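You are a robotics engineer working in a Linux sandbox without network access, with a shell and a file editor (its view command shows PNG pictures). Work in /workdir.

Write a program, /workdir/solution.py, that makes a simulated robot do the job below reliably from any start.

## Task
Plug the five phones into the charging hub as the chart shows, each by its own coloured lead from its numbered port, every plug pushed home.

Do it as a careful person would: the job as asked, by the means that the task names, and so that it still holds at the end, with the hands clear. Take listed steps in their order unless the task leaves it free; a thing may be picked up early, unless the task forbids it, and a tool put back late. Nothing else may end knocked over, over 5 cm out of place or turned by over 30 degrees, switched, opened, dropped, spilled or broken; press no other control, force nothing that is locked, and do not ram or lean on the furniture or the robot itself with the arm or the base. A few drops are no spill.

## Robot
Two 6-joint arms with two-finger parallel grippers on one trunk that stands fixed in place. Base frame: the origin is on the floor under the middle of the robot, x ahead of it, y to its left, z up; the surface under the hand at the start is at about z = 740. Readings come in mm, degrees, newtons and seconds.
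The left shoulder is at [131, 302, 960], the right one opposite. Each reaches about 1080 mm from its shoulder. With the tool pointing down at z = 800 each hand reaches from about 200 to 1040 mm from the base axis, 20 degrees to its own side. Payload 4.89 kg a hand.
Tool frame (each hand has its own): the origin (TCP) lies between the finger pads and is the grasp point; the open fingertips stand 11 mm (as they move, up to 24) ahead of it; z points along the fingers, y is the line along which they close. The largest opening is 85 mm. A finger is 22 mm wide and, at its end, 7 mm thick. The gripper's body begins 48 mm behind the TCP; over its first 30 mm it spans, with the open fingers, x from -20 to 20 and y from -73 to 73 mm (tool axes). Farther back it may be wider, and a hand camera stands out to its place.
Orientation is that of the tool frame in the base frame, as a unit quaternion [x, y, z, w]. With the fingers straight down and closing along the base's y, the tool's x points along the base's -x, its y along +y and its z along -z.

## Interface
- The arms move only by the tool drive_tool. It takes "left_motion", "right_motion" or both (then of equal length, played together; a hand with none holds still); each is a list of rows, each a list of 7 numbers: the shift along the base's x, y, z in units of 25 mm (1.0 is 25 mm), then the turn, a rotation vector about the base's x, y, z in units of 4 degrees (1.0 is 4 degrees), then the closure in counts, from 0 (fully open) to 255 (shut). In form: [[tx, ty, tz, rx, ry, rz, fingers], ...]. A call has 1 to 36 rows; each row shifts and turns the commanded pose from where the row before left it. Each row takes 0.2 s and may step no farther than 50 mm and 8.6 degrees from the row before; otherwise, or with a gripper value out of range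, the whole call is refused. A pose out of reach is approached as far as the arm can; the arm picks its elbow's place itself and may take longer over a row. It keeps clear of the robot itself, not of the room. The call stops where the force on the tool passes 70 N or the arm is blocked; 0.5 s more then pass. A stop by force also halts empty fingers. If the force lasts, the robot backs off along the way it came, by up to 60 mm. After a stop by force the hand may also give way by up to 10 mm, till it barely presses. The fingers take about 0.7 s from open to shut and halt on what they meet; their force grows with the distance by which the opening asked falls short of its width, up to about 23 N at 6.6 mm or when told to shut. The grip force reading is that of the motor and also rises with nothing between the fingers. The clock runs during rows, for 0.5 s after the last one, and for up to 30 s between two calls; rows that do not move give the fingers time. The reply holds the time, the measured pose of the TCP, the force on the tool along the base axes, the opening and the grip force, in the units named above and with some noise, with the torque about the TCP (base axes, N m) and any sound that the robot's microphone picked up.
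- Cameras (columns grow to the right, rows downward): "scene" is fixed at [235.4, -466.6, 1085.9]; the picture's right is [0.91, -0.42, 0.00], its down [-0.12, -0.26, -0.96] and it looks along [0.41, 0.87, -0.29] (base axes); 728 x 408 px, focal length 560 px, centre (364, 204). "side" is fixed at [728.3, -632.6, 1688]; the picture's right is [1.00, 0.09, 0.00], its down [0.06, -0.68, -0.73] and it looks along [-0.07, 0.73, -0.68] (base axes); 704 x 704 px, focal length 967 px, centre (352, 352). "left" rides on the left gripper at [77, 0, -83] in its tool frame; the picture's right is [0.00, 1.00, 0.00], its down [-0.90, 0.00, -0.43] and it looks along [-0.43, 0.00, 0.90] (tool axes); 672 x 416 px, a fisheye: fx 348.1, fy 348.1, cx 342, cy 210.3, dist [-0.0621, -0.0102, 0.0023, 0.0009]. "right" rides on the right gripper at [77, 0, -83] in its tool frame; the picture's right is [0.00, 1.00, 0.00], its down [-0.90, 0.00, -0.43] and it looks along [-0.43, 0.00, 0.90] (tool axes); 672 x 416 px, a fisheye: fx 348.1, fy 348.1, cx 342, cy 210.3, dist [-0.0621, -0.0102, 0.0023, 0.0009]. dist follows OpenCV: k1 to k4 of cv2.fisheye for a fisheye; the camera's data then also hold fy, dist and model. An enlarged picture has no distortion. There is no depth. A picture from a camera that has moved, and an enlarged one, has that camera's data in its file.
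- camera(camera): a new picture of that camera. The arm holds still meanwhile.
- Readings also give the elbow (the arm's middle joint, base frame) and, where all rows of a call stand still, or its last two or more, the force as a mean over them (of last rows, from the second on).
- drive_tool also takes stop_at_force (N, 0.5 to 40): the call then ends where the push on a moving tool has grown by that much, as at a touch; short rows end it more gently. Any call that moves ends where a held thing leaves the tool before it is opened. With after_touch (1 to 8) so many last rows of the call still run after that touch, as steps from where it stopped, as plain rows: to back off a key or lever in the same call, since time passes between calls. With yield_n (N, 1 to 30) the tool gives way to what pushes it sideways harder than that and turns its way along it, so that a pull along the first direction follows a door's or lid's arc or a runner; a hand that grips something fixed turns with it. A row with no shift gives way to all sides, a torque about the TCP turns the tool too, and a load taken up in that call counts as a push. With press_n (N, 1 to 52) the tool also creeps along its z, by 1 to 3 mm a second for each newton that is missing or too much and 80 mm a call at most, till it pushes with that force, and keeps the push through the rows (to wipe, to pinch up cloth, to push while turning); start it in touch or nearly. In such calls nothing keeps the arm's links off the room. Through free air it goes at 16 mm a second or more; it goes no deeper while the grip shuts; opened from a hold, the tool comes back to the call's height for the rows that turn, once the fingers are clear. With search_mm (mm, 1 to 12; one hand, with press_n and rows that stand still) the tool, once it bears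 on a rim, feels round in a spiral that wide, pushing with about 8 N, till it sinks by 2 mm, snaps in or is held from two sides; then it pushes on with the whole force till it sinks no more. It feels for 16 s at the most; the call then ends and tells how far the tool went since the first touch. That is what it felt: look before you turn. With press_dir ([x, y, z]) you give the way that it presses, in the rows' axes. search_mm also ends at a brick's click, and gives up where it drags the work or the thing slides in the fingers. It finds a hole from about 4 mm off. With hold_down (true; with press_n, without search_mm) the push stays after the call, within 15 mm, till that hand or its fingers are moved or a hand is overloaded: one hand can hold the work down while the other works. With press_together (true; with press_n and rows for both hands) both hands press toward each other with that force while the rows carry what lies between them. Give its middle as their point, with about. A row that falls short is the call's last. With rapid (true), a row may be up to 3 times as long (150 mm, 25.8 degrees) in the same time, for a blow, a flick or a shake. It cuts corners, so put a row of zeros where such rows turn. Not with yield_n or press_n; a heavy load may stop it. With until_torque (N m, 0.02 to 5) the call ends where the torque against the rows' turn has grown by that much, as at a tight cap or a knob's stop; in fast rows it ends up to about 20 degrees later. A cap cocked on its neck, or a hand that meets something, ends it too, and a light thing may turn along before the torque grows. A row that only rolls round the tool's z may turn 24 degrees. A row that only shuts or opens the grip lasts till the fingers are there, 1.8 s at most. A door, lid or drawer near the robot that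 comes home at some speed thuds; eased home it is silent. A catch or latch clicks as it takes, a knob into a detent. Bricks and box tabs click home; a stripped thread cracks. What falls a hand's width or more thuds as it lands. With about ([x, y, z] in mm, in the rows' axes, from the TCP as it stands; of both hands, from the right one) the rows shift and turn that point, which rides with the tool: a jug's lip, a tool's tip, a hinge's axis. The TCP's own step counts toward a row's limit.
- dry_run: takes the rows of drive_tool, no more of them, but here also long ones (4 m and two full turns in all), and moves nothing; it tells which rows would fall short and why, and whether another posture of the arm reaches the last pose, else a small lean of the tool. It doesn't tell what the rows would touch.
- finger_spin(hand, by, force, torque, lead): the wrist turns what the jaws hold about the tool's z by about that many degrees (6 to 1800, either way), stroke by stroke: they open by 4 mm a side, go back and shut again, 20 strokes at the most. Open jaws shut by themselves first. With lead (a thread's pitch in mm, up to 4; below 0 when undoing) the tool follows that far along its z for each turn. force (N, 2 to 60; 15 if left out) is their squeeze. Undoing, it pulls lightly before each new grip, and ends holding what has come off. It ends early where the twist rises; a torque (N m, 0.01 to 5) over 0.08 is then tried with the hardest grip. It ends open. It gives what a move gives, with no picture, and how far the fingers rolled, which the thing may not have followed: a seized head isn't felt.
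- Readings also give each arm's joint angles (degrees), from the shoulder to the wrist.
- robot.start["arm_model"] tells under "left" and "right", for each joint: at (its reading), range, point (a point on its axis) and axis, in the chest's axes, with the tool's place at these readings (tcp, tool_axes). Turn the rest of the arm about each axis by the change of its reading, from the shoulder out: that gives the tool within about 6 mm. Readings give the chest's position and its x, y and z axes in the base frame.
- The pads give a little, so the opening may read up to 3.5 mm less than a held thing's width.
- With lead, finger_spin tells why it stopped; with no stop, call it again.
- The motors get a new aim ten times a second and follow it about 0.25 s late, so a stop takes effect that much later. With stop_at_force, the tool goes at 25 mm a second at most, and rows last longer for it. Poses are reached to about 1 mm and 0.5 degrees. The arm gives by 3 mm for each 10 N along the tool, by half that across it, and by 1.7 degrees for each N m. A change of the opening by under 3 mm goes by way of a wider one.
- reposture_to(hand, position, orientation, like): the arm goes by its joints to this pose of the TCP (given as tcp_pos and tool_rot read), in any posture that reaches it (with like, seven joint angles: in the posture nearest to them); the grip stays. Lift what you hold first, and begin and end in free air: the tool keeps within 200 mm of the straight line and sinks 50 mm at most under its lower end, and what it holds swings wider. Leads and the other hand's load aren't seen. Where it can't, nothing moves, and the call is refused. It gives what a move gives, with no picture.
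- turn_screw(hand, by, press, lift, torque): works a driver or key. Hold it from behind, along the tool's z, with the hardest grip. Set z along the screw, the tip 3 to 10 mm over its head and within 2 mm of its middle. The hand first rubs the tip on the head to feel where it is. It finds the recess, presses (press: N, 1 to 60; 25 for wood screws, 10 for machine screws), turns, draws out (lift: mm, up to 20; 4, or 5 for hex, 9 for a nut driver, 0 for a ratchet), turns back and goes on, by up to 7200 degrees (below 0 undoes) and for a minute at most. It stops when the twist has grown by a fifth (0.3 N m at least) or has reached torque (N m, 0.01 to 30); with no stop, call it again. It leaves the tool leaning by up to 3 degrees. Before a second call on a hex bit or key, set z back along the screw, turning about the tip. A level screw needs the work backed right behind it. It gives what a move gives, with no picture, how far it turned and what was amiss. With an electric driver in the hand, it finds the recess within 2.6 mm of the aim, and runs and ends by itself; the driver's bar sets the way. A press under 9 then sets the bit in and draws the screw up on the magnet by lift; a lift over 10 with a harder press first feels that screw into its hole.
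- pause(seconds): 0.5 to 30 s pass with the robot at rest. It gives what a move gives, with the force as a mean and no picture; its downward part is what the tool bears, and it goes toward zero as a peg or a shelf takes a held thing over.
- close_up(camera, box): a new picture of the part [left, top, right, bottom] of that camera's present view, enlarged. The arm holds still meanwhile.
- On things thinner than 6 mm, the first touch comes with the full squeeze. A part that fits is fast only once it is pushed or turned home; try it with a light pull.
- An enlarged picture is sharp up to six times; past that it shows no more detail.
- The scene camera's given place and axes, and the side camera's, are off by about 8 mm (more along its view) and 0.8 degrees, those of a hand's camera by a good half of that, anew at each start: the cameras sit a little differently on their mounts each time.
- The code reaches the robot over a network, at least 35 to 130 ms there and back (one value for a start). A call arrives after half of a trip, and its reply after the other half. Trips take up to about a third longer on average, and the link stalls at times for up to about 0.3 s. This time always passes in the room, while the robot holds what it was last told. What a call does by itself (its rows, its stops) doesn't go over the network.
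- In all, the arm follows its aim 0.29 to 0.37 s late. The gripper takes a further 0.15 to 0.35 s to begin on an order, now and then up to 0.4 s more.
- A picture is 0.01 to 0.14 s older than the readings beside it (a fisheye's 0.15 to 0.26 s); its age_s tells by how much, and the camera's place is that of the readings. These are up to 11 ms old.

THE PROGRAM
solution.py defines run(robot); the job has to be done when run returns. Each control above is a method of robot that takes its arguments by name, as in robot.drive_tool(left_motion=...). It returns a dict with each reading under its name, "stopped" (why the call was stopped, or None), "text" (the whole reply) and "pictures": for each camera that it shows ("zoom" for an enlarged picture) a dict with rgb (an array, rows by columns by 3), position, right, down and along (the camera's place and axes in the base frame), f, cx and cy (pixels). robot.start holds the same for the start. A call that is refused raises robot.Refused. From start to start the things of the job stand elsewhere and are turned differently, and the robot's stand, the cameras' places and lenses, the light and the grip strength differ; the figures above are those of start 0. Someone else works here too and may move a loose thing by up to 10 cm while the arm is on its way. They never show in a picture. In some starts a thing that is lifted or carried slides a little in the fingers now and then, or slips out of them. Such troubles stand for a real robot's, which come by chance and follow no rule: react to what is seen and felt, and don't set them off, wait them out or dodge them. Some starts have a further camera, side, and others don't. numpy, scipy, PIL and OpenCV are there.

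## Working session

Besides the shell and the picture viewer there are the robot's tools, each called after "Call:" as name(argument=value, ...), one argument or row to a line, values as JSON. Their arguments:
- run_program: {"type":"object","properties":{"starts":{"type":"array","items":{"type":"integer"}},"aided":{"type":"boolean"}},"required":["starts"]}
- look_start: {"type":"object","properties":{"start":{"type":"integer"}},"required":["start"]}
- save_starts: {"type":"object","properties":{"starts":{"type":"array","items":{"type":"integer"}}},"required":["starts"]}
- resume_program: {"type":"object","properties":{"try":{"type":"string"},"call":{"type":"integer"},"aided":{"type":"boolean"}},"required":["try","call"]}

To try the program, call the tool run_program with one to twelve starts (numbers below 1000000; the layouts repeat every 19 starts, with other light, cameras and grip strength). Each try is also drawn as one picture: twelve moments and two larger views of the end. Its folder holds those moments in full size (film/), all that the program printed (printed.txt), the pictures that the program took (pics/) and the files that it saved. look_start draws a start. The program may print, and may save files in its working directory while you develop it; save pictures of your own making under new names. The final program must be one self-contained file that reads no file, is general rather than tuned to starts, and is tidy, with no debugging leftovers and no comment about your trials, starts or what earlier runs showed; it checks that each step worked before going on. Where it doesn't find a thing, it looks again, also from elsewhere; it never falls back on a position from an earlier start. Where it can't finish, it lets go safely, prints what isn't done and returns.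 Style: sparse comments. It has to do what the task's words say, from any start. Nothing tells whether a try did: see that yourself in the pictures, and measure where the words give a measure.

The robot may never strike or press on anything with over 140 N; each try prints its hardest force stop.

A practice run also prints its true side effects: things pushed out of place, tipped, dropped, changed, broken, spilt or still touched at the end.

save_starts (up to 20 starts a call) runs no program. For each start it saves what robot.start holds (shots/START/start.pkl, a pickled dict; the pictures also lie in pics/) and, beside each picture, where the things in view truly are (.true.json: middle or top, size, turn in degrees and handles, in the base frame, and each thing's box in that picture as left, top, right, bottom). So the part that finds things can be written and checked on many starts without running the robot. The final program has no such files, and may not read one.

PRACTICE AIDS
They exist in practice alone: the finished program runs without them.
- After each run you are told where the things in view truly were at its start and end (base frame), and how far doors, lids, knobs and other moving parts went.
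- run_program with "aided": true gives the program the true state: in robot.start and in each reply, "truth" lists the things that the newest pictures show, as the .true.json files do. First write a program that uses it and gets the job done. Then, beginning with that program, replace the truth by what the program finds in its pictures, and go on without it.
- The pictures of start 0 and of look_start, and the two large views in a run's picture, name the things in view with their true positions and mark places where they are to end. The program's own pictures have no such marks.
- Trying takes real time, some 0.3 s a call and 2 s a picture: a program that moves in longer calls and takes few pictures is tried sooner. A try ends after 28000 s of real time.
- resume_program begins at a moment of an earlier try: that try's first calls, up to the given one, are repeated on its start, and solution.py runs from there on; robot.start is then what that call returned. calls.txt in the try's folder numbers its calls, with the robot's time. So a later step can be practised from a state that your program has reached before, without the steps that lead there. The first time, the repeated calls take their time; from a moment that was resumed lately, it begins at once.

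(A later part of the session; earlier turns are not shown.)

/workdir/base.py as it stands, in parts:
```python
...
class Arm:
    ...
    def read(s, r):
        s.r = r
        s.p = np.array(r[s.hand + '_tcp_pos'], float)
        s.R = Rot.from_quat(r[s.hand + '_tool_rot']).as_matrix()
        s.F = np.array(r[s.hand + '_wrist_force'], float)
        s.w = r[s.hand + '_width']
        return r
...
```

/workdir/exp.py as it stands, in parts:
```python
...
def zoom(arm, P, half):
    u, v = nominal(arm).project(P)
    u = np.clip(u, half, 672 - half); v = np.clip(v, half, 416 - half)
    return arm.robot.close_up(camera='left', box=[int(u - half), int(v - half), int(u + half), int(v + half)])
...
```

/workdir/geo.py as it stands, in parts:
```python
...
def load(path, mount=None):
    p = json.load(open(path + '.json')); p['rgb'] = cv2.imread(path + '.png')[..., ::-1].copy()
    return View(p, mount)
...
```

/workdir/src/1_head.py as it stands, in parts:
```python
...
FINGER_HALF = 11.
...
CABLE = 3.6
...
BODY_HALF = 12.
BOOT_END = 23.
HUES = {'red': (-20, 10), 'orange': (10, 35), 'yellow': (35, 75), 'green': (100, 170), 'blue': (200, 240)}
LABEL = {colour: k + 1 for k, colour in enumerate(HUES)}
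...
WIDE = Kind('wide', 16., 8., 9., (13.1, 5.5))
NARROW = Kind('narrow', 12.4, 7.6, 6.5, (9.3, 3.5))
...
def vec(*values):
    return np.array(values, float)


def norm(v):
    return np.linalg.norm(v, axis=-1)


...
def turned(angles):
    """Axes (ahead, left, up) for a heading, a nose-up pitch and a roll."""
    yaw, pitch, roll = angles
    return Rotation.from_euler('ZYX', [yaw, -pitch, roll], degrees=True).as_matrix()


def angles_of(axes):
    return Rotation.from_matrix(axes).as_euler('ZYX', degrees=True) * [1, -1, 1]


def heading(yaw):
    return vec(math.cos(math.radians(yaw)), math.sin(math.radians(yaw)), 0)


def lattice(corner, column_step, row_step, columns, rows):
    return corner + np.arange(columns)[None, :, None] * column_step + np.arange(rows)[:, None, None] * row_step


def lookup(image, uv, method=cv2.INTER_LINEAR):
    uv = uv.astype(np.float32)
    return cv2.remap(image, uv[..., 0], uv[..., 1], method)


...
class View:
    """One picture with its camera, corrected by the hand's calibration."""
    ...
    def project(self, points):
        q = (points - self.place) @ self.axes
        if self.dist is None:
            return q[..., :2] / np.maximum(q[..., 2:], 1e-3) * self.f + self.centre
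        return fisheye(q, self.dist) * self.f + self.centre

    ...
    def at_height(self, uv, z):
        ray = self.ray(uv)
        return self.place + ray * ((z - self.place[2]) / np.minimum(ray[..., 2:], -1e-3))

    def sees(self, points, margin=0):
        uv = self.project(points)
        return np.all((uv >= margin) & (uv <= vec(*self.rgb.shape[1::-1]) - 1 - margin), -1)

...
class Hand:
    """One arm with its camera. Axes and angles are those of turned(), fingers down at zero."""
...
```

```bash
cd /workdir; cat > src/3_plugs.py <<'E'


@dataclass
class Plug:
    colour: str
    kind: Kind
    place: np.ndarray
    axes: np.ndarray
    score: float = 0.

    def moved(self, shift, turn):
        return Plug(self.colour, self.kind, self.place + self.axes @ shift, self.axes @ turn, self.score)

    def world(self, points):
        return self.place + points @ self.axes.T

    @property
    def tip(self):
        return self.world((BODY_HALF + self.kind.shell) * X)


def plug_solids(kind):
    """Corner points of a plug's rounded body and of the cone behind it."""
    radius = 1.8
    octant = np.array([(i, j, 4 - i - j) for i in range(5) for j in range(5 - i)], float)
    corner = vec(BODY_HALF, kind.width / 2, kind.height / 2) - radius + radius * octant / norm(octant)[:, None]
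    body = np.vstack([corner * signs for signs in product((1, -1), repeat=3)])
    ring = np.array([heading(a)[[2, 0, 1]] for a in range(0, 360, 20)])
    return body, np.vstack([3.2 * ring - BODY_HALF * X, 2.3 * ring - BOOT_END * X])


SOLIDS = {kind: plug_solids(kind) for kind in (WIDE, NARROW)}


def outline(view, plug):
    """Points of the plug's own frame that lie on its outline in the view, and their outward normals there."""
    scale = view.f / norm(plug.place - view.place)
    parts = []
    for solid in SOLIDS[plug.kind]:
        uv = view.project(plug.world(solid)).astype(np.float32)
        hull = cv2.convexHull(uv, returnPoints=False).ravel()
        hull = np.r_[hull, hull[0]]
        edges = np.diff(uv[hull], axis=0)
        normals = edges[:, ::-1] * [1, -1] / (norm(edges)[:, None] + 1e-9)
        ends = np.r_[0, np.cumsum(norm(edges))]
        along = np.arange(0, ends[-1], .7 * scale)
        points = np.stack([np.interp(along, ends, column) for column in solid[hull].T], -1)
        parts.append((points, normals[np.searchsorted(ends, along, 'right') - 1], uv[hull[:-1]], normals))
    kept = []
    for (points, normals, _, _), (_, _, corners, sides) in (parts, parts[::-1]):
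        outside = ((view.project(plug.world(points))[:, None] - corners) * sides).sum(-1).max(1) > .6 * scale
        keep = outside & (points[:, 0] > 1 - BOOT_END)
        kept.append((points[keep], normals[keep]))
    return (np.vstack(part) for part in zip(*kept))


def find_edges(view, plug, reach):
    """Where the plug's colour ends near its outline: points, normals, pixels, and how many points were in view."""
    points, normals = outline(view, plug)
    uv = view.project(plug.world(points))
    scale = view.f / norm(plug.place - view.place)
    n = int(reach * scale) + 2
    beyond = int(.8 * scale) + 1
    steps = np.arange(-n, n + beyond + 1)
    labels = lookup(view.labels, uv[:, None] + steps[:, None] * normals[:, None], cv2.INTER_NEAREST)
    own = labels == LABEL[plug.colour]
    other = (labels > 0) & ~own
    ends = own[:, :2 * n] & ~own[:, 1:2 * n + 1] & (labels[:, beyond + 1:] == 0)
    nearest = np.where(ends, np.abs(steps[:2 * n] + .5), np.inf).argmin(1)
    found = ends.any(1)
    hidden = ~found & other[:, n:n + beyond + 1].any(1)
    points, normals = points[found], normals[found]
    uv = uv[found] + (steps[nearest[found], None] + .5) * normals
    if len(uv):
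        hue = np.radians(np.mean(HUES[plug.colour]) - vec(0, 120, 240))
        across = np.linspace(-1, 1, 13) * max(2.5, .3 * scale)
        chroma = lookup(view.rgb, uv[:, None] + across[:, None] * normals[:, None]) @ np.cos(hue)
        level = (chroma - chroma[:, -1:]) / np.maximum(chroma[:, :1] - chroma[:, -1:], 1)
        uv = uv + (2 * np.clip(level, 0, 1).mean(1, keepdims=True) - 1) * across[-1] * normals
    return points, normals, uv, len(found) - .7 * hidden.sum()


def fit_plug(views, plug, spread=(9, 9, 9, 40, 30, 30), reaches=(5, 4, 3, 2, 1.4, 1, .7)):
    """Fit the plug's outline to the views; spread is how far (mm, degrees; its own axes) it may lie from the guess."""
    def posed(x):
        return plug.moved(x[:3], Rotation.from_rotvec(x[3:], degrees=True).as_matrix())

    def errors(x):
        at = posed(x)
        return np.concatenate([((view.project(at.world(points)) - uv) * normals).sum(1)
                               * norm(at.place - view.place) / view.f for view, points, normals, uv, _ in edges])

    x, prior = np.zeros(6), (.5 / np.array(spread)) ** 2
    for reach in reaches:
        edges = [(view, *find_edges(view, posed(x), reach)) for view in views]
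        for _ in range(2):
            error = errors(x)
            slopes = np.stack([(errors(x + d) - error) * 100 for d in np.eye(6) / 100], 1)
            weighted = slopes.T / (1 + (error / (reach / 4)) ** 2)
            x = x - np.linalg.solve(weighted @ slopes + np.diag(prior), weighted @ error + prior * x)
    fitted = posed(x)
    fitted.score = np.exp(-(errors(x) / .3) ** 2).sum() / max(1, sum(edge[-1] for edge in edges))
    return fitted


def spot_plugs(view, colour, z=5.):
    """Plug-shaped patches of a colour lying near the table, as rough plugs."""
    corner = vec(*np.round(view.at_height(vec(*view.rgb.shape[1::-1]) / 2, z)[:2]) - 260, z)
    labels = lookup(view.labels, view.project(lattice(corner, X, Y, 520, 520)), cv2.INTER_NEAREST)
    own = np.float32(labels == LABEL[colour])
    maybe = np.maximum(own, np.float32(.55) * (labels > 0))
    body = np.array(list(product(range(-10, 11, 2), range(-4, 5, 2))))
    boot = np.array(list(product(range(-24, -13, 2), (-1, 0, 1))))
    ring = np.array([*product((15, 17, 19), range(-6, 7, 2)), *product(range(-10, 11, 4), (-12, 12)),
                     *product((-19, -17, -15), (-7, -5.5, 5.5, 7))])
    shifts = np.array(list(product(range(-8, 9, 2), repeat=2)))
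    yaws = np.arange(-180, 180, 10)
    turns = np.array([turned((yaw, 0, 0))[:2, :2] for yaw in yaws])
    blurred = cv2.GaussianBlur(own, (0, 0), 4)
    plugs = []
    while blurred.max() > .45 and len(plugs) < 8:
        middle = vec(*cv2.minMaxLoc(blurred)[3])

        def cover(image, points):
            uv = middle + shifts[:, None, None] + np.einsum('aij,pj->api', turns, points)
            return lookup(image, uv.reshape(-1, len(points), 2)).mean(1)

        score = cover(maybe, body) * (.6 + .4 * cover(maybe, boot)) - 1.2 * cover(own, ring)
        shift, turn = divmod(score.argmax(), len(yaws))
        cv2.circle(blurred, tuple(int(m) for m in middle), 13, 0, -1)
        middle = middle + shifts[shift]
        strip = lookup(own, middle + lattice(vec(-9, -11), vec(1, 0), vec(0, 1), 19, 23) @ turns[turn].T)
        kind = WIDE if np.percentile(strip.sum(0), 70) > 14.8 else NARROW
        plugs.append(Plug(colour, kind, corner + [*middle, 0], turned((yaws[turn], 0, 0)), score.max()))
    return [plug for plug in plugs if plug.score > .5 and view.sees(plug.place, 12)]


def locate_plug(views, rough, kinds):
    """The full pose of a plug near a rough one, from several close views."""
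    def sketch(z):
        place = views[0].at_height(views[0].project(rough.place), z)
        patch = lattice(place - vec(8, 8, 0), X, Y, 17, 17)
        own = [lookup(view.labels, view.project(patch), cv2.INTER_NEAREST) == LABEL[rough.colour] for view in views]
        return np.min(own, 0).mean() - z / 400, place

    near = [p for p in spot_plugs(views[0], rough.colour) if norm(p.place - rough.place) < 30]
    if not near:
        return None
    rough = min(near, key=lambda p: norm(p.place - rough.place))
    place = max(map(sketch, range(4, 44, 4)), key=lambda s: s[0])[1]
    best = None
    for flip, roll in ((0, 0), (0, 90), (0, 40), (0, -40), (180, 0), (180, 90)):
        for kind in kinds:
            plug = fit_plug(views, Plug(rough.colour, kind, place, rough.axes @ turned((flip, 0, roll))))
            if best is None or plug.score > best.score:
                best = plug
        if best.score > .8:
            break
    if best.axes[2, 2] < 0:
        best.axes = best.axes * [1, -1, -1]
    return best if best.score > .45 else None


def lead_points(views, middle, radius=75):
    """Points on the leads near a place, from several close views: x, y, height of the top, label."""
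    steps = np.arange(-radius, radius, 1.5)
    heights = np.arange(-4, 50, 1.5)
    cells = np.stack(np.meshgrid(middle[0] + steps, middle[1] + steps, indexing='ij'), -1).reshape(-1, 2)
    points = np.concatenate(np.broadcast_arrays(cells[:, None], heights[None, :, None]), -1)[..., :3]
    labels, depths, seen = [], [], []
    for view in views:
        uv = view.project(points)
        depth = cv2.distanceTransform(view.labels, cv2.DIST_L2, 3) * norm(middle - view.place) / view.f
        labels.append(lookup(view.labels, uv, cv2.INTER_NEAREST))
        depths.append(lookup(depth, uv))
        seen.append(view.sees(points))
    labels, seen = np.array(labels), np.array(seen)
    depth = np.where(seen, depths, 9).min(0)
    found = []
    for label in LABEL.values():
        votes = (labels == label).sum(0)
        weight = ((votes >= 2) & (depth > .9)) * np.minimum(depth, 4) ** 2 * np.where(votes == len(views), 1, .15)
        filled = weight.sum(1) > 1.2
        weight = weight[filled]
        half = np.clip(depth[filled][np.arange(len(weight)), weight.argmax(1)], CABLE / 2, 4)
        z = np.maximum(weight @ heights / weight.sum(1), half)
        found.append(np.c_[cells[filled], z + half, np.full(len(z), label)])
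    return np.vstack(found)


@dataclass
class Grip:
    place: np.ndarray
    angles: tuple
    opening: float
    shift: float
    cost: float


def finger_floor(points, firm, place, yaw, across, gap):
    """How low open fingers can come at a place, and how many hanging cable points they would brush."""
    x, y = np.abs((points[:, :2] - place[:2]) @ turned((yaw, 0, 0))[:2, :2]).T
    out = y - across / 2 - gap
    underside = np.select([out < 9, out < 19, out < 31, out < 48], [0, 9, 33, 48], 999)
    beside = (x < FINGER_HALF + 1.5) & (y > across / 2 - 1)
    top = points[:, 2] - underside
    brushed = beside & ~firm & (out > 4) & (points[:, 2] > 11)
    top = np.where(brushed, np.minimum(top, CABLE * (out < 9)), top)
    return top[beside].max(initial=0), np.sum(brushed & (points[:, 2] > underside))


def plan_grip(plug, points, fixed):
    """The best place to take a plug, or failing that its cable, among the leads and fixed things around it."""
    own = points[:, 3] == LABEL[plug.colour]
    yaw, pitch, roll = angles_of(plug.axes)
    x, y = ((points[:, :2] - plug.place[:2]) @ turned((yaw, 0, 0))[:2, :2]).T
    cos, sin = np.abs(heading(roll)[:2])
    across, tall = plug.kind.width * cos + plug.kind.height * sin, plug.kind.width * sin + plug.kind.height * cos
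    itself = own & (x > -BOOT_END - 3) & (x < BOOT_END) & (np.abs(y) < np.where(x > -16, across / 2 + 4, 6))
    grips = []

    def consider(place, angles, across, top, least, shift, cost, ignored):
        around = np.vstack([points[~ignored, :3], fixed])
        firm = np.arange(len(around)) >= np.sum(~ignored)
        for gap in (5, 3.5, 2.3):
            floor, brushed = finger_floor(around, firm, place, angles[0], across, gap)
            floor = max(min(floor, CABLE + .2) if floor < CABLE + 1.2 else floor, top - tall - 3)
            if top - floor >= least:
                total = cost + .5 * max(0, min(7, top) - (top - floor)) + .25 * (5 - gap) + min(2, brushed / 15)
                grips.append(Grip(vec(*place[:2], floor), angles, across + 2 * gap, shift, total))

    for shift in (-.5, -3, -6, -9, -12, -15, 2, 5, 8, 11, 14):
        top = plug.world(np.clip(shift, -8, 8) * X)[2] + tall / 2
        cost = .15 * abs(shift + .5) + 3 * (not -7 < shift < 1)
        consider(plug.world(shift * X), (yaw, np.clip(pitch, -8, 12), 0), across, top, 2.8, shift, cost, itself)
    cable = points[own & ~itself]
    for point in cable[::4]:
        distance = norm(point[:2] - plug.place[:2])
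        stretch = cable[norm(cable[:, :2] - point[:2]) < 10]
        if 26 < distance < 70 and len(stretch) > 12 and (point[:2] - plug.place[:2]) @ plug.axes[:2, 0] < 0:
            middle = stretch[:, :3].mean(0)
            along = np.linalg.svd(stretch[:, :2] - middle[:2], full_matrices=False)[2][0]
            along *= np.sign(along @ (plug.place - middle)[:2])
            offset = points[:, :2] - middle[:2]
            ignored = itself | own & (np.abs(offset @ [along[1], -along[0]]) < 4.5)
            angles = (math.degrees(math.atan2(along[1], along[0])), 0, 0)
            consider(middle, angles, CABLE + 1, middle[2], 2.5, -distance, 7 + distance / 20, ignored)
    return min(grips, key=lambda grip: grip.cost, default=None)
E
cat > replay.py <<'E'
import pickle, sys, numpy as np, cv2
def read_log(run):
    out=[]; f=open(f'{run}/log.pkl','rb')
    while True:
        try: out.append(pickle.load(f))
        except Exception: return out
def decode(r):
    r=dict(r); r['pictures']={c:dict(p,rgb=cv2.imdecode(np.frombuffer(p['rgb'],np.uint8),1)) for c,p in r['pictures'].items()}; return r
class End(BaseException): pass
class Replay:
    class Refused(Exception): pass
    def __init__(s,run,stop=None):
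        s.log=read_log(run); s.start=decode(s.log[0][2]); s.n=0; s.stop=stop or len(s.log)-1
    def __getattr__(s,name):
        def call(**kw):
            if s.n>=s.stop: raise End('end')
            s.n+=1
            if s.log[s.n][0]!=name: raise End(f'diverged at {s.n}: {name} vs {s.log[s.n][0]}')
            return decode(s.log[s.n][2])
        return call
def save(name,rgb): cv2.imwrite(name,np.ascontiguousarray(np.clip(rgb,0,255).astype(np.uint8)[...,::-1]))
E
ls runs/006_start3; cat > t1.py <<'E'
from replay import *
import time,json,glob
for f in ('1_head','2_station','3_plugs'): exec(open(f'src/{f}.py').read())
np.set_printoptions(suppress=True,precision=2,linewidth=170)
class R: start=pickle.load(open('shots/0/start.pkl','rb'))
def pic(f):
    p=json.load(open(f[:-4]+'.json')); p['rgb']=cv2.imread(f)[...,::-1].copy(); p['position']=np.array(p['position']); return p
h=Hand(R,'left'); h.mount=np.load('m0.npy'); h.origin=vec(724.6,345.2,739.3)
fs=sorted(glob.glob('runs/004_start0/pics/*zoom.png'))
vs=[View(pic(f),h) for f in fs[12:]]
for sub,P in ((vs[:4],vec(648,531,744)),(vs[4:],vec(640,606,744))):
    t=time.time()
    p=locate_plug(sub,Plug('red',WIDE,P-h.origin,np.eye(3)),[WIDE,NARROW])
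    print(p.kind.name,p.place,angles_of(p.axes),p.score,time.time()-t)
    for v in sub:
        pts,n,uv,c=find_edges(v,p,.7); e=((uv-v.project(p.world(pts)))*n).sum(1)*norm(p.place-v.place)/v.f
        print('  ',len(e),c,[ (nm,round(np.median(e[m]),2)) for nm,m in (('front',pts[:,0]>11.3),('side',(abs(pts[:,0])<10)),('rear',(pts[:,0]<-11.3)&(pts[:,0]>-12.01)),('boot',pts[:,0]<-12.5)) if m.any()])
fs=sorted(glob.glob('runs/005_start0/pics/*zoom.png'))
for f in fs:
    v=View(pic(f),h); g=v.place+vec(77,0,-103)-h.mount[:3]@v.axes.T
    p=fit_plug([v],Plug('red',WIDE,g,turned((5*(f in fs[:3]),0,0))),spread=(6,2,4,.7,10,2))
    print(p.place,p.place-g,angles_of(p.axes),p.score)
for s,o,m in ((3,[724.86,295.48,740.48],[-2.89,1.05,-0.44,0.05,-0.36,-0.64]),(7,[825.01,394.79,739.9],[-0.57,1.07,-9,-0.65,0.35,-0.41]),(11,[725.16,345.38,739.83],[-3.9,-2.69,-0.07,0.34,0.11,0.11])):
    h.origin=vec(*o);h.mount=vec(*m);h.station=(-365,285)
    vs=[View(pic(f),h) for f in sorted(glob.glob(f'runs/006_start{s}/pics/*zoom.png'))[-3:]]
    t=time.time()
    for c in HUES:
        print(s,c,[(k,p.kind.name[0],(p.place+h.origin)[:2].round().tolist(),round(angles_of(p.axes)[0]),round(float(p.score),2)) for k,v in enumerate(vs) for p in spot_plugs(v,c)])
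    print(time.time()-t)
E
python3 t1.py
```

```text
calls.txt
film
film.png
log.pkl
pics
printed.txt
solution.py
wide [-76.25 185.75   4.11] [ 4.67 -0.19 -1.39] 0.6934743205082466 0.9905164241790771
   127 127.0 [('front', np.float64(0.03)), ('side', np.float64(0.05)), ('rear', np.float64(0.07)), ('boot', np.float64(0.09))]
   108 108.3 [('front', np.float64(-0.02)), ('side', np.float64(0.02)), ('rear', np.float64(0.06)), ('boot', np.float64(0.02))]
   92 121.3 [('front', np.float64(0.6)), ('side', np.float64(-0.03)), ('rear', np.float64(-0.93)), ('boot', np.float64(0.05))]
   91 117.0 [('front', np.float64(0.56)), ('side', np.float64(-0.0)), ('rear', np.float64(-0.81)), ('boot', np.float64(0.25))]
narrow [-82.89 261.81   3.93] [ 4.84 -0.11  0.78] 0.655874918007776 1.643805980682373
   116 116.0 [('front', np.float64(-0.01)), ('side', np.float64(0.0)), ('rear', np.float64(-0.04)), ('boot', np.float64(0.07))]
   96 96.0 [('front', np.float64(-0.02)), ('side', np.float64(-0.01)), ('rear', np.float64(-0.22)), ('boot', np.float64(0.08))]
   92 114.6 [('front', np.float64(0.67)), ('side', np.float64(-0.06)), ('boot', np.float64(0.03))]
   87 107.0 [('front', np.float64(-0.55)), ('side', np.float64(0.56)), ('rear', np.float64(-0.86)), ('boot', np.float64(0.62))]
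[-76.61 177.63   6.09] [-0.28 -0.86  0.68] [ 5.21 -1.92  0.02] 0.10329482648283593
[-76.97 185.88   5.65] [-0.64  7.39  0.34] [ 5.48 -1.23  0.02] 0.6320674262001588
[-77.84 184.68  39.69] [-0.42  7.09 -1.12] [ 4.96 -0.25 -0.04] 0.647298855234568
[-29.96  41.46  36.82] [-0.03  0.66  0.21] [ 0.93 -0.92  0.08] 0.5861544659183139
[-13.96  39.9   42.12] [-3.03  0.61  3.81] [ 0.48 13.71 -0.04] 0.45169765059736094
[-11.82  39.93  36.24] [ 1.31  0.04 -0.16] [-0.13  3.43 -0.01] 0.8162289246282417
3 red [(0, 'w', [574.0, 465.0], 40, 1.0), (0, 'n', [528.0, 525.0], 40, 1.0), (0, 'n', [527.0, 524.0], 40, 0.94), (0, 'w', [571.0, 464.0], 40, 0.91), (0, 'w', [575.0, 466.0], 40, 0.98), (1, 'w', [574.0, 465.0], 40, 1.0), (1, 'w', [571.0, 464.0], 40, 0.78), (1, 'w', [575.0, 466.0], 40, 0.94)]
3 orange [(1, 'w', [712.0, 121.0], -40, 0.98), (1, 'n', [663.0, 64.0], -40, 1.0), (1, 'w', [707.0, 122.0], -50, 0.64), (1, 'n', [659.0, 65.0], -40, 0.81), (1, 'w', [711.0, 120.0], -40, 0.95), (1, 'n', [664.0, 63.0], -40, 0.98), (2, 'w', [710.0, 122.0], -40, 0.99), (2, 'n', [660.0, 64.0], -40, 1.0), (2, 'w', [707.0, 121.0], -50, 0.75), (2, 'n', [658.0, 65.0], -40, 0.81), (2, 'w', [711.0, 119.0], -40, 0.93), (2, 'n', [663.0, 63.0], -40, 0.98), (2, 'w', [715.0, 121.0], -30, 0.75)]
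3 yellow [(1, 'w', [559.0, 161.0], 30, 1.0), (1, 'w', [595.0, 94.0], 30, 1.0), (1, 'w', [556.0, 162.0], 30, 0.86), (1, 'w', [592.0, 95.0], 40, 0.87), (1, 'n', [566.0, 74.0], -140, 0.61), (1, 'w', [598.0, 93.0], 20, 0.99), (2, 'w', [558.0, 160.0], 30, 1.0), (2, 'n', [595.0, 94.0], 30, 1.0), (2, 'w', [555.0, 161.0], 40, 0.77), (2, 'n', [592.0, 95.0], 40, 0.81), (2, 'w', [561.0, 161.0], 30, 0.94), (2, 'n', [598.0, 95.0], 30, 0.97), (2, 'n', [568.0, 75.0], -140, 0.53)]
3 green [(0, 'w', [703.0, 447.0], -20, 1.0), (0, 'n', [672.0, 378.0], -20, 1.0), (0, 'w', [697.0, 445.0], -30, 0.67), (0, 'n', [666.0, 378.0], -30, 0.58), (0, 'n', [673.0, 377.0], -20, 1.0), (0, 'w', [706.0, 448.0], -20, 0.79), (1, 'w', [703.0, 446.0], -20, 1.0), (1, 'n', [672.0, 377.0], -20, 1.0), (1, 'w', [697.0, 444.0], -30, 0.72), (1, 'n', [666.0, 375.0], -30, 0.64), (1, 'n', [673.0, 376.0], -20, 1.0), (1, 'w', [706.0, 447.0], -20, 0.74)]
3 blue [(0, 'w', [671.0, 285.0], -20, 0.99), (0, 'w', [664.0, 289.0], 140, 0.56), (0, 'w', [672.0, 284.0], -20, 0.97), (1, 'w', [647.0, 212.0], -20, 1.0), (1, 'n', [669.0, 284.0], -20, 1.0), (1, 'w', [642.0, 210.0], -30, 0.66), (1, 'n', [666.0, 284.0], -20, 0.81), (1, 'w', [650.0, 213.0], -10, 0.85), (2, 'w', [646.0, 212.0], -20, 0.99), (2, 'w', [641.0, 209.0], -30, 0.66), (2, 'w', [651.0, 213.0], -10, 0.7), (2, 'w', [647.0, 209.0], -20, 0.85)]
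1.2763233184814453
7 red [(0, 'w', [773.0, 618.0], 0, 1.0), (0, 'w', [771.0, 694.0], 0, 1.0), (0, 'w', [768.0, 695.0], 0, 0.84), (0, 'w', [768.0, 617.0], -150, 0.6), (0, 'w', [778.0, 617.0], 0, 0.78), (1, 'w', [774.0, 619.0], 0, 0.96), (1, 'w', [769.0, 618.0], 0, 0.63), (1, 'w', [777.0, 618.0], 0, 0.92), (1, 'w', [777.0, 618.0], 0, 0.92)]
7 orange [(2, 'w', [711.0, 108.0], 30, 1.0), (2, 'n', [751.0, 44.0], 30, 1.0), (2, 'w', [748.0, 45.0], 40, 0.93), (2, 'w', [708.0, 109.0], 40, 0.86), (2, 'w', [712.0, 111.0], 40, 0.96), (2, 'n', [616.0, -9.0], -20, 0.5)]
7 yellow [(1, 'w', [811.0, 213.0], 0, 0.99), (1, 'w', [811.0, 138.0], 0, 1.0), (1, 'w', [806.0, 214.0], 150, 0.58), (1, 'w', [808.0, 137.0], 0, 0.8), (1, 'w', [814.0, 212.0], 0, 0.85), (2, 'w', [810.0, 213.0], 0, 1.0), (2, 'w', [811.0, 137.0], 0, 1.0), (2, 'w', [805.0, 212.0], -150, 0.62), (2, 'w', [808.0, 136.0], 0, 0.8), (2, 'w', [815.0, 214.0], 10, 0.74), (2, 'n', [652.0, 187.0], -140, 0.51)]
7 green [(0, 'w', [679.0, 506.0], 30, 1.0), (0, 'w', [713.0, 440.0], 30, 1.0), (0, 'w', [676.0, 507.0], 30, 0.85), (0, 'n', [710.0, 441.0], 30, 0.91), (1, 'w', [679.0, 505.0], 30, 1.0), (1, 'n', [713.0, 439.0], 30, 0.97), (1, 'w', [676.0, 506.0], 40, 0.78), (1, 'n', [709.0, 439.0], 30, 0.77), (1, 'w', [682.0, 504.0], 20, 0.98)]
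7 blue [(1, 'w', [720.0, 306.0], 0, 1.0), (1, 'n', [712.0, 379.0], 0, 1.0), (1, 'w', [717.0, 309.0], 10, 0.67), (1, 'n', [707.0, 382.0], 10, 0.71), (1, 'n', [622.0, 376.0], -180, 0.62), (1, 'n', [556.0, 356.0], -140, 0.5), (1, 'n', [573.0, 372.0], -170, 0.53), (2, 'w', [721.0, 307.0], 10, 0.98), (2, 'w', [712.0, 304.0], -150, 0.6), (2, 'w', [724.0, 306.0], 0, 0.97), (2, 'n', [579.0, 300.0], 170, 0.5), (2, 'n', [556.0, 328.0], 120, 0.57), (2, 'w', [725.0, 305.0], 0, 0.84)]
1.773479700088501
11 red [(0, 'w', [598.0, 433.0], -10, 1.0), (0, 'n', [609.0, 506.0], -10, 1.0), (0, 'w', [593.0, 435.0], 150, 0.63), (0, 'w', [602.0, 511.0], 150, 0.56), (0, 'n', [612.0, 507.0], -10, 0.92), (0, 'w', [601.0, 434.0], 0, 0.9), (1, 'w', [597.0, 431.0], -10, 1.0), (1, 'w', [608.0, 509.0], 0, 1.0), (1, 'w', [592.0, 432.0], -160, 0.59), (1, 'w', [603.0, 507.0], -10, 0.59), (1, 'w', [600.0, 432.0], -10, 0.96), (1, 'w', [613.0, 508.0], 0, 0.8)]
11 orange [(2, 'w', [667.0, 42.0], -30, 1.0), (2, 'n', [626.0, -22.0], -30, 1.0), (2, 'w', [662.0, 41.0], -40, 0.81), (2, 'n', [621.0, -23.0], -40, 0.81), (2, 'w', [668.0, 41.0], -30, 0.98), (2, 'n', [627.0, -23.0], -30, 0.96)]
11 yellow [(1, 'w', [684.0, 239.0], -20, 1.0), (1, 'n', [625.0, 161.0], -20, 1.0), (1, 'w', [679.0, 237.0], -30, 0.63), (1, 'w', [618.0, 163.0], -180, 0.54), (1, 'n', [628.0, 163.0], -10, 0.88), (1, 'w', [687.0, 240.0], -20, 0.88), (1, 'n', [517.0, 278.0], 50, 0.57), (1, 'n', [505.0, 262.0], -130, 0.55), (2, 'w', [684.0, 239.0], -20, 0.99), (2, 'n', [624.0, 160.0], -20, 1.0), (2, 'w', [677.0, 239.0], -170, 0.59), (2, 'w', [617.0, 162.0], -180, 0.55), (2, 'w', [687.0, 238.0], -20, 0.83), (2, 'n', [625.0, 161.0], -20, 1.0), (2, 'n', [520.0, 281.0], -170, 0.57)]
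11 green [(0, 'w', [690.0, 502.0], -20, 1.0), (0, 'n', [671.0, 429.0], -20, 0.99), (0, 'w', [685.0, 503.0], -170, 0.6), (0, 'n', [664.0, 431.0], -20, 0.62), (0, 'w', [695.0, 505.0], -10, 0.86), (0, 'n', [674.0, 431.0], -10, 0.85), (1, 'w', [689.0, 503.0], -20, 0.98), (1, 'n', [668.0, 430.0], -20, 0.99), (1, 'w', [686.0, 502.0], -20, 0.67), (1, 'n', [665.0, 429.0], -20, 0.73), (1, 'w', [696.0, 504.0], -10, 0.71)]
11 blue [(0, 'w', [613.0, 349.0], 30, 0.97), (0, 'w', [608.0, 350.0], 40, 0.81), (1, 'w', [668.0, 301.0], 30, 1.0), (1, 'n', [611.0, 349.0], 40, 1.0), (1, 'w', [663.0, 302.0], 40, 0.8), (1, 'n', [608.0, 349.0], 40, 0.96), (1, 'w', [669.0, 302.0], 30, 0.97), (2, 'w', [668.0, 301.0], 30, 0.99), (2, 'w', [663.0, 302.0], 40, 0.81), (2, 'w', [669.0, 302.0], 30, 0.92)]
1.3963425159454346
```

```bash
cd /workdir && ls && cat src/1_head.py
```

```text
base.py
cal_t.py
dev_tail.py
exp.py
geo.py
m0.npy
mont.py
pics
plug_t.py
replay.py
runs
shots
solution.py
src
start0
t1.py
t_station.py
v
"""Plug five phones into the charging hub as its chart shows.

Once the hub is found, all places are in its frame: the origin is on the table under the
middle port, x points into the hub, y to the left and z up (mm, degrees).
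"""
import math
from collections import Counter
from dataclasses import dataclass
from functools import cached_property
from itertools import product

import cv2
import numpy as np
from scipy.optimize import least_squares, linear_sum_assignment
from scipy.spatial import cKDTree
from scipy.spatial.transform import Rotation

X, Y, Z = np.eye(3)
POINTING_DOWN = np.diag([-1., 1., -1.])
ROUGH_TABLE = 740.
REACH = 900.
FINGER_LENGTH = 24.
FINGER_HALF = 11.

PORT_HEIGHT = 36.
PORT_PITCH = 40.
SLOT_PITCH = 80.
HUB_HEIGHT = 53.
PHONE_TOP = 42.
CARRY_HEIGHT = 58.

CABLE = 3.6
CABLE_LENGTH = 340.
BODY_HALF = 12.
BOOT_END = 23.
HUES = {'red': (-20, 10), 'orange': (10, 35), 'yellow': (35, 75), 'green': (100, 170), 'blue': (200, 240)}
LABEL = {colour: k + 1 for k, colour in enumerate(HUES)}


@dataclass(frozen=True)
class Kind:
    name: str
    width: float
    height: float
    shell: float
    socket: tuple


WIDE = Kind('wide', 16., 8., 9., (13.1, 5.5))
NARROW = Kind('narrow', 12.4, 7.6, 6.5, (9.3, 3.5))


class GiveUp(Exception):
    pass


def vec(*values):
    return np.array(values, float)


def norm(v):
    return np.linalg.norm(v, axis=-1)


def wrap(angle):
    return (angle + 180) % 360 - 180


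def turned(angles):
    """Axes (ahead, left, up) for a heading, a nose-up pitch and a roll."""
    yaw, pitch, roll = angles
    return Rotation.from_euler('ZYX', [yaw, -pitch, roll], degrees=True).as_matrix()


def angles_of(axes):
    return Rotation.from_matrix(axes).as_euler('ZYX', degrees=True) * [1, -1, 1]


def heading(yaw):
    return vec(math.cos(math.radians(yaw)), math.sin(math.radians(yaw)), 0)


def lattice(corner, column_step, row_step, columns, rows):
    return corner + np.arange(columns)[None, :, None] * column_step + np.arange(rows)[:, None, None] * row_step


def lookup(image, uv, method=cv2.INTER_LINEAR):
    uv = uv.astype(np.float32)
    return cv2.remap(image, uv[..., 0], uv[..., 1], method)


def box_image(width, height, step, columns, rows):
    x = np.abs(np.arange(columns) - (columns - 1) / 2)
    y = np.abs(np.arange(rows) - (rows - 1) / 2)
    return np.outer(np.clip(height / 2 / step - y + .5, 0, 1), np.clip(width / 2 / step - x + .5, 0, 1))


def hue_labels(rgb, saturation=.3):
    h, s, v = cv2.split(cv2.cvtColor(rgb / 255, cv2.COLOR_RGB2HSV))
    h = (h + 60) % 360 - 60
    labels = np.zeros(h.shape, np.uint8)
    for colour, (low, high) in HUES.items():
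        labels[(h >= low) & (h < high) & (s > saturation) & (s * v > .05)] = LABEL[colour]
    return cv2.medianBlur(labels, 3)


class View:
    """One picture with its camera, corrected by the hand's calibration."""

    def __init__(self, picture, hand):
        self.rgb = picture['rgb'].astype(np.float32) * hand.balance
        self.f, self.centre = picture['f'], vec(picture['cx'], picture['cy'])
        self.dist = picture.get('dist')
        axes = np.array([picture['right'], picture['down'], picture['along']], float).T
        self.given_axes = hand.frame.T @ Rotation.from_matrix(axes).as_matrix()
        self.given_place = (picture['position'] - hand.origin) @ hand.frame
        self.station = hand.station
        self.remount(hand.mount)

    def remount(self, mount):
        self.place = self.given_place + self.given_axes @ mount[:3]
        self.axes = self.given_axes @ Rotation.from_rotvec(mount[3:], degrees=True).as_matrix()

    def project(self, points):
        q = (points - self.place) @ self.axes
        if self.dist is None:
            return q[..., :2] / np.maximum(q[..., 2:], 1e-3) * self.f + self.centre
        return fisheye(q, self.dist) * self.f + self.centre

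    def ray(self, uv):
        xy = (uv - self.centre) / self.f
        return np.concatenate([xy, np.ones_like(xy[..., :1])], -1) @ self.axes.T

    def at_height(self, uv, z):
        ray = self.ray(uv)
        return self.place + ray * ((z - self.place[2]) / np.minimum(ray[..., 2:], -1e-3))

    def sees(self, points, margin=0):
        uv = self.project(points)
        return np.all((uv >= margin) & (uv <= vec(*self.rgb.shape[1::-1]) - 1 - margin), -1)

    def sample(self, points):
        return lookup(self.rgb, self.project(points))

    @cached_property
    def labels(self):
        """The lead colour at each pixel; 0 on the table, the hub and the racks."""
        labels = hue_labels(cv2.GaussianBlur(self.rgb, (0, 0), .7))
        v, u = np.nonzero(labels)
        for z in (0, PHONE_TOP):
            x, y, _ = self.at_height(np.stack([u, v], -1), z).T
            hidden = (x > 2 - 3 * (z > 0)) & (y > self.station[0]) & (y < self.station[1])
            labels[v[hidden], u[hidden]] = 0
        return labels


def fisheye(q, dist):
    r = np.hypot(q[..., 0], q[..., 1]) + 1e-9
    t = np.minimum(np.arctan2(r, q[..., 2]), 1.6)
    return q[..., :2] * (t * np.polyval([*dist[::-1], 1], t * t) / r)[..., None]


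class Hand:
    """One arm with its camera. Axes and angles are those of turned(), fingers down at zero."""

    def __init__(self, robot, side):
        self.robot, self.side = robot, side
        self.origin, self.frame = ROUGH_TABLE * Z, np.eye(3)
        self.mount, self.balance = np.zeros(6), np.ones(3, np.float32)
        self.station = (0, 0)
        self.closure = 0
        self.heard = ''
        self.take(robot.start)
        self.aim, self.angles = self.p.copy(), angles_of(self.axes)
        self.lens = robot.start['pictures'][side]
        view = View(self.lens, self)
        self.eye, self.eye_axes = (view.place - self.p) @ self.axes, self.axes.T @ view.axes
        self.foot = np.add(robot.start['arm_model'][side]['point'][0], robot.start['chest position'])

    def take(self, reply):
        self.reply = reply
        self.p = (reply[self.side + '_tcp_pos'] - self.origin) @ self.frame
        self.axes = self.frame.T @ Rotation.from_quat(reply[self.side + '_tool_rot']).as_matrix() @ POINTING_DOWN
        self.force = np.array(reply[self.side + '_wrist_force']) @ self.frame
        self.width = reply[self.side + '_width']
        self.heard += ' '.join(line for line in reply['text'].splitlines() if line.startswith('heard'))

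    def shift_frame(self, origin, yaw):
        axes = turned((yaw, 0, 0))
        self.aim, self.angles = (self.aim - origin) @ axes, self.angles - [yaw, 0, 0]
        self.origin, self.frame = self.origin + self.frame @ origin, self.frame @ axes
        self.take(self.reply)

    def reachable(self, p):
        out = (self.origin + self.frame @ p - self.foot) * [1, 1, 0]
        return p - out @ self.frame * max(0, 1 - REACH / norm(out))

    def drive(self, rows, **options):
        for k in range(0, len(rows), 36):
            self.take(self.robot.drive_tool(**{self.side + '_motion': rows[k:k + 36]}, **options))
            if self.reply['stopped']:
                return False
        return True

    def move(self, *poses, step=45., rest=0, **options):
        """Go through (place, angles) poses; None keeps the angles. False if the move was cut short."""
        rows = []
        for p, angles in poses:
            start = np.r_[self.aim, self.angles]
            goal = np.r_[p, self.angles if angles is None else angles]
            count = max(1, math.ceil(1.5 * max(norm((goal - start)[:3]) / step, norm((goal - start)[3:]) / 7.5)))
            for t in np.arange(1, count + 1) / count:
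                pose = start + (goal - start) * t * t * (3 - 2 * t)
                turn = Rotation.from_matrix(turned(pose[3:]) @ turned(self.angles).T).as_rotvec(degrees=True)
                rows.append([*(self.frame @ (pose[:3] - self.aim) / 25), *(self.frame @ turn / 4), self.closure])
                self.aim, self.angles = pose[:3], pose[3:]
        done = self.drive(rows + [[0] * 6 + [self.closure]] * rest, **options)
        if not done or norm(self.p - self.aim) > 9:
            self.aim, self.angles = self.p.copy(), angles_of(self.axes)
            return False
        return True

    def settle(self, goal, tolerance, tries=6):
        """Correct the aim till the measured place is within the tolerance of each axis."""
        for _ in range(tries):
            if np.all(np.abs(goal - self.p) <= tolerance):
                return
            self.move((self.aim + .6 * (goal - self.p), None))

    def open_to(self, width):
        self.closure = int(np.clip(round((85.2 - width) * 3), 0, 255))
        self.drive([[0] * 6 + [self.closure]])

    def travel(self, p, angles, level=95., rest=0):
        """Go to a pose with the fingertips above everything on the table."""
        p = self.reachable(p)
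        level += FINGER_LENGTH
        poses = [(p, angles)]
        if norm((p - self.aim)[:2]) > 8 or norm(self.angles - angles) > 8:
            if p[2] < level:
                poses.insert(0, (vec(*p[:2], level), angles))
            if self.aim[2] < level - 1:
                poses.insert(0, (vec(*self.aim[:2], level), None))
        return self.move(*poses, rest=rest)

    def place_eye(self, place, angles, level=60.):
        self.travel(place - turned(angles) @ self.eye, angles, level, rest=2)

    def face(self, target, angles, distance):
        self.place_eye(target - distance * turned(angles) @ self.eye_axes[:, 2], angles)

    def enlarge(self, box):
        reply = self.robot.close_up(camera=self.side, box=[int(round(b)) for b in box])
        return View(reply['pictures']['zoom'], self)

    def look_at(self, target, radius):
        """An enlarged picture of what lies within the radius of the target."""
        lens = self.lens
        q = ((target - self.p) @ self.axes - self.eye) @ self.eye_axes - self.mount[:3]
        rows, columns = lens['rgb'].shape[:2]
        half = np.clip(lens['f'] * math.atan(radius / norm(q)), 50, rows / 2)
        middle = fisheye(q, lens['dist']) * lens['f'] + [lens['cx'], lens['cy']]
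        middle = np.clip(middle, half, [columns - half, rows - half])
        return self.enlarge([*(middle - half), *(middle + half)])

    def look_wide(self):
        return View(self.robot.camera(camera=self.side)['pictures'][self.side], self)
```

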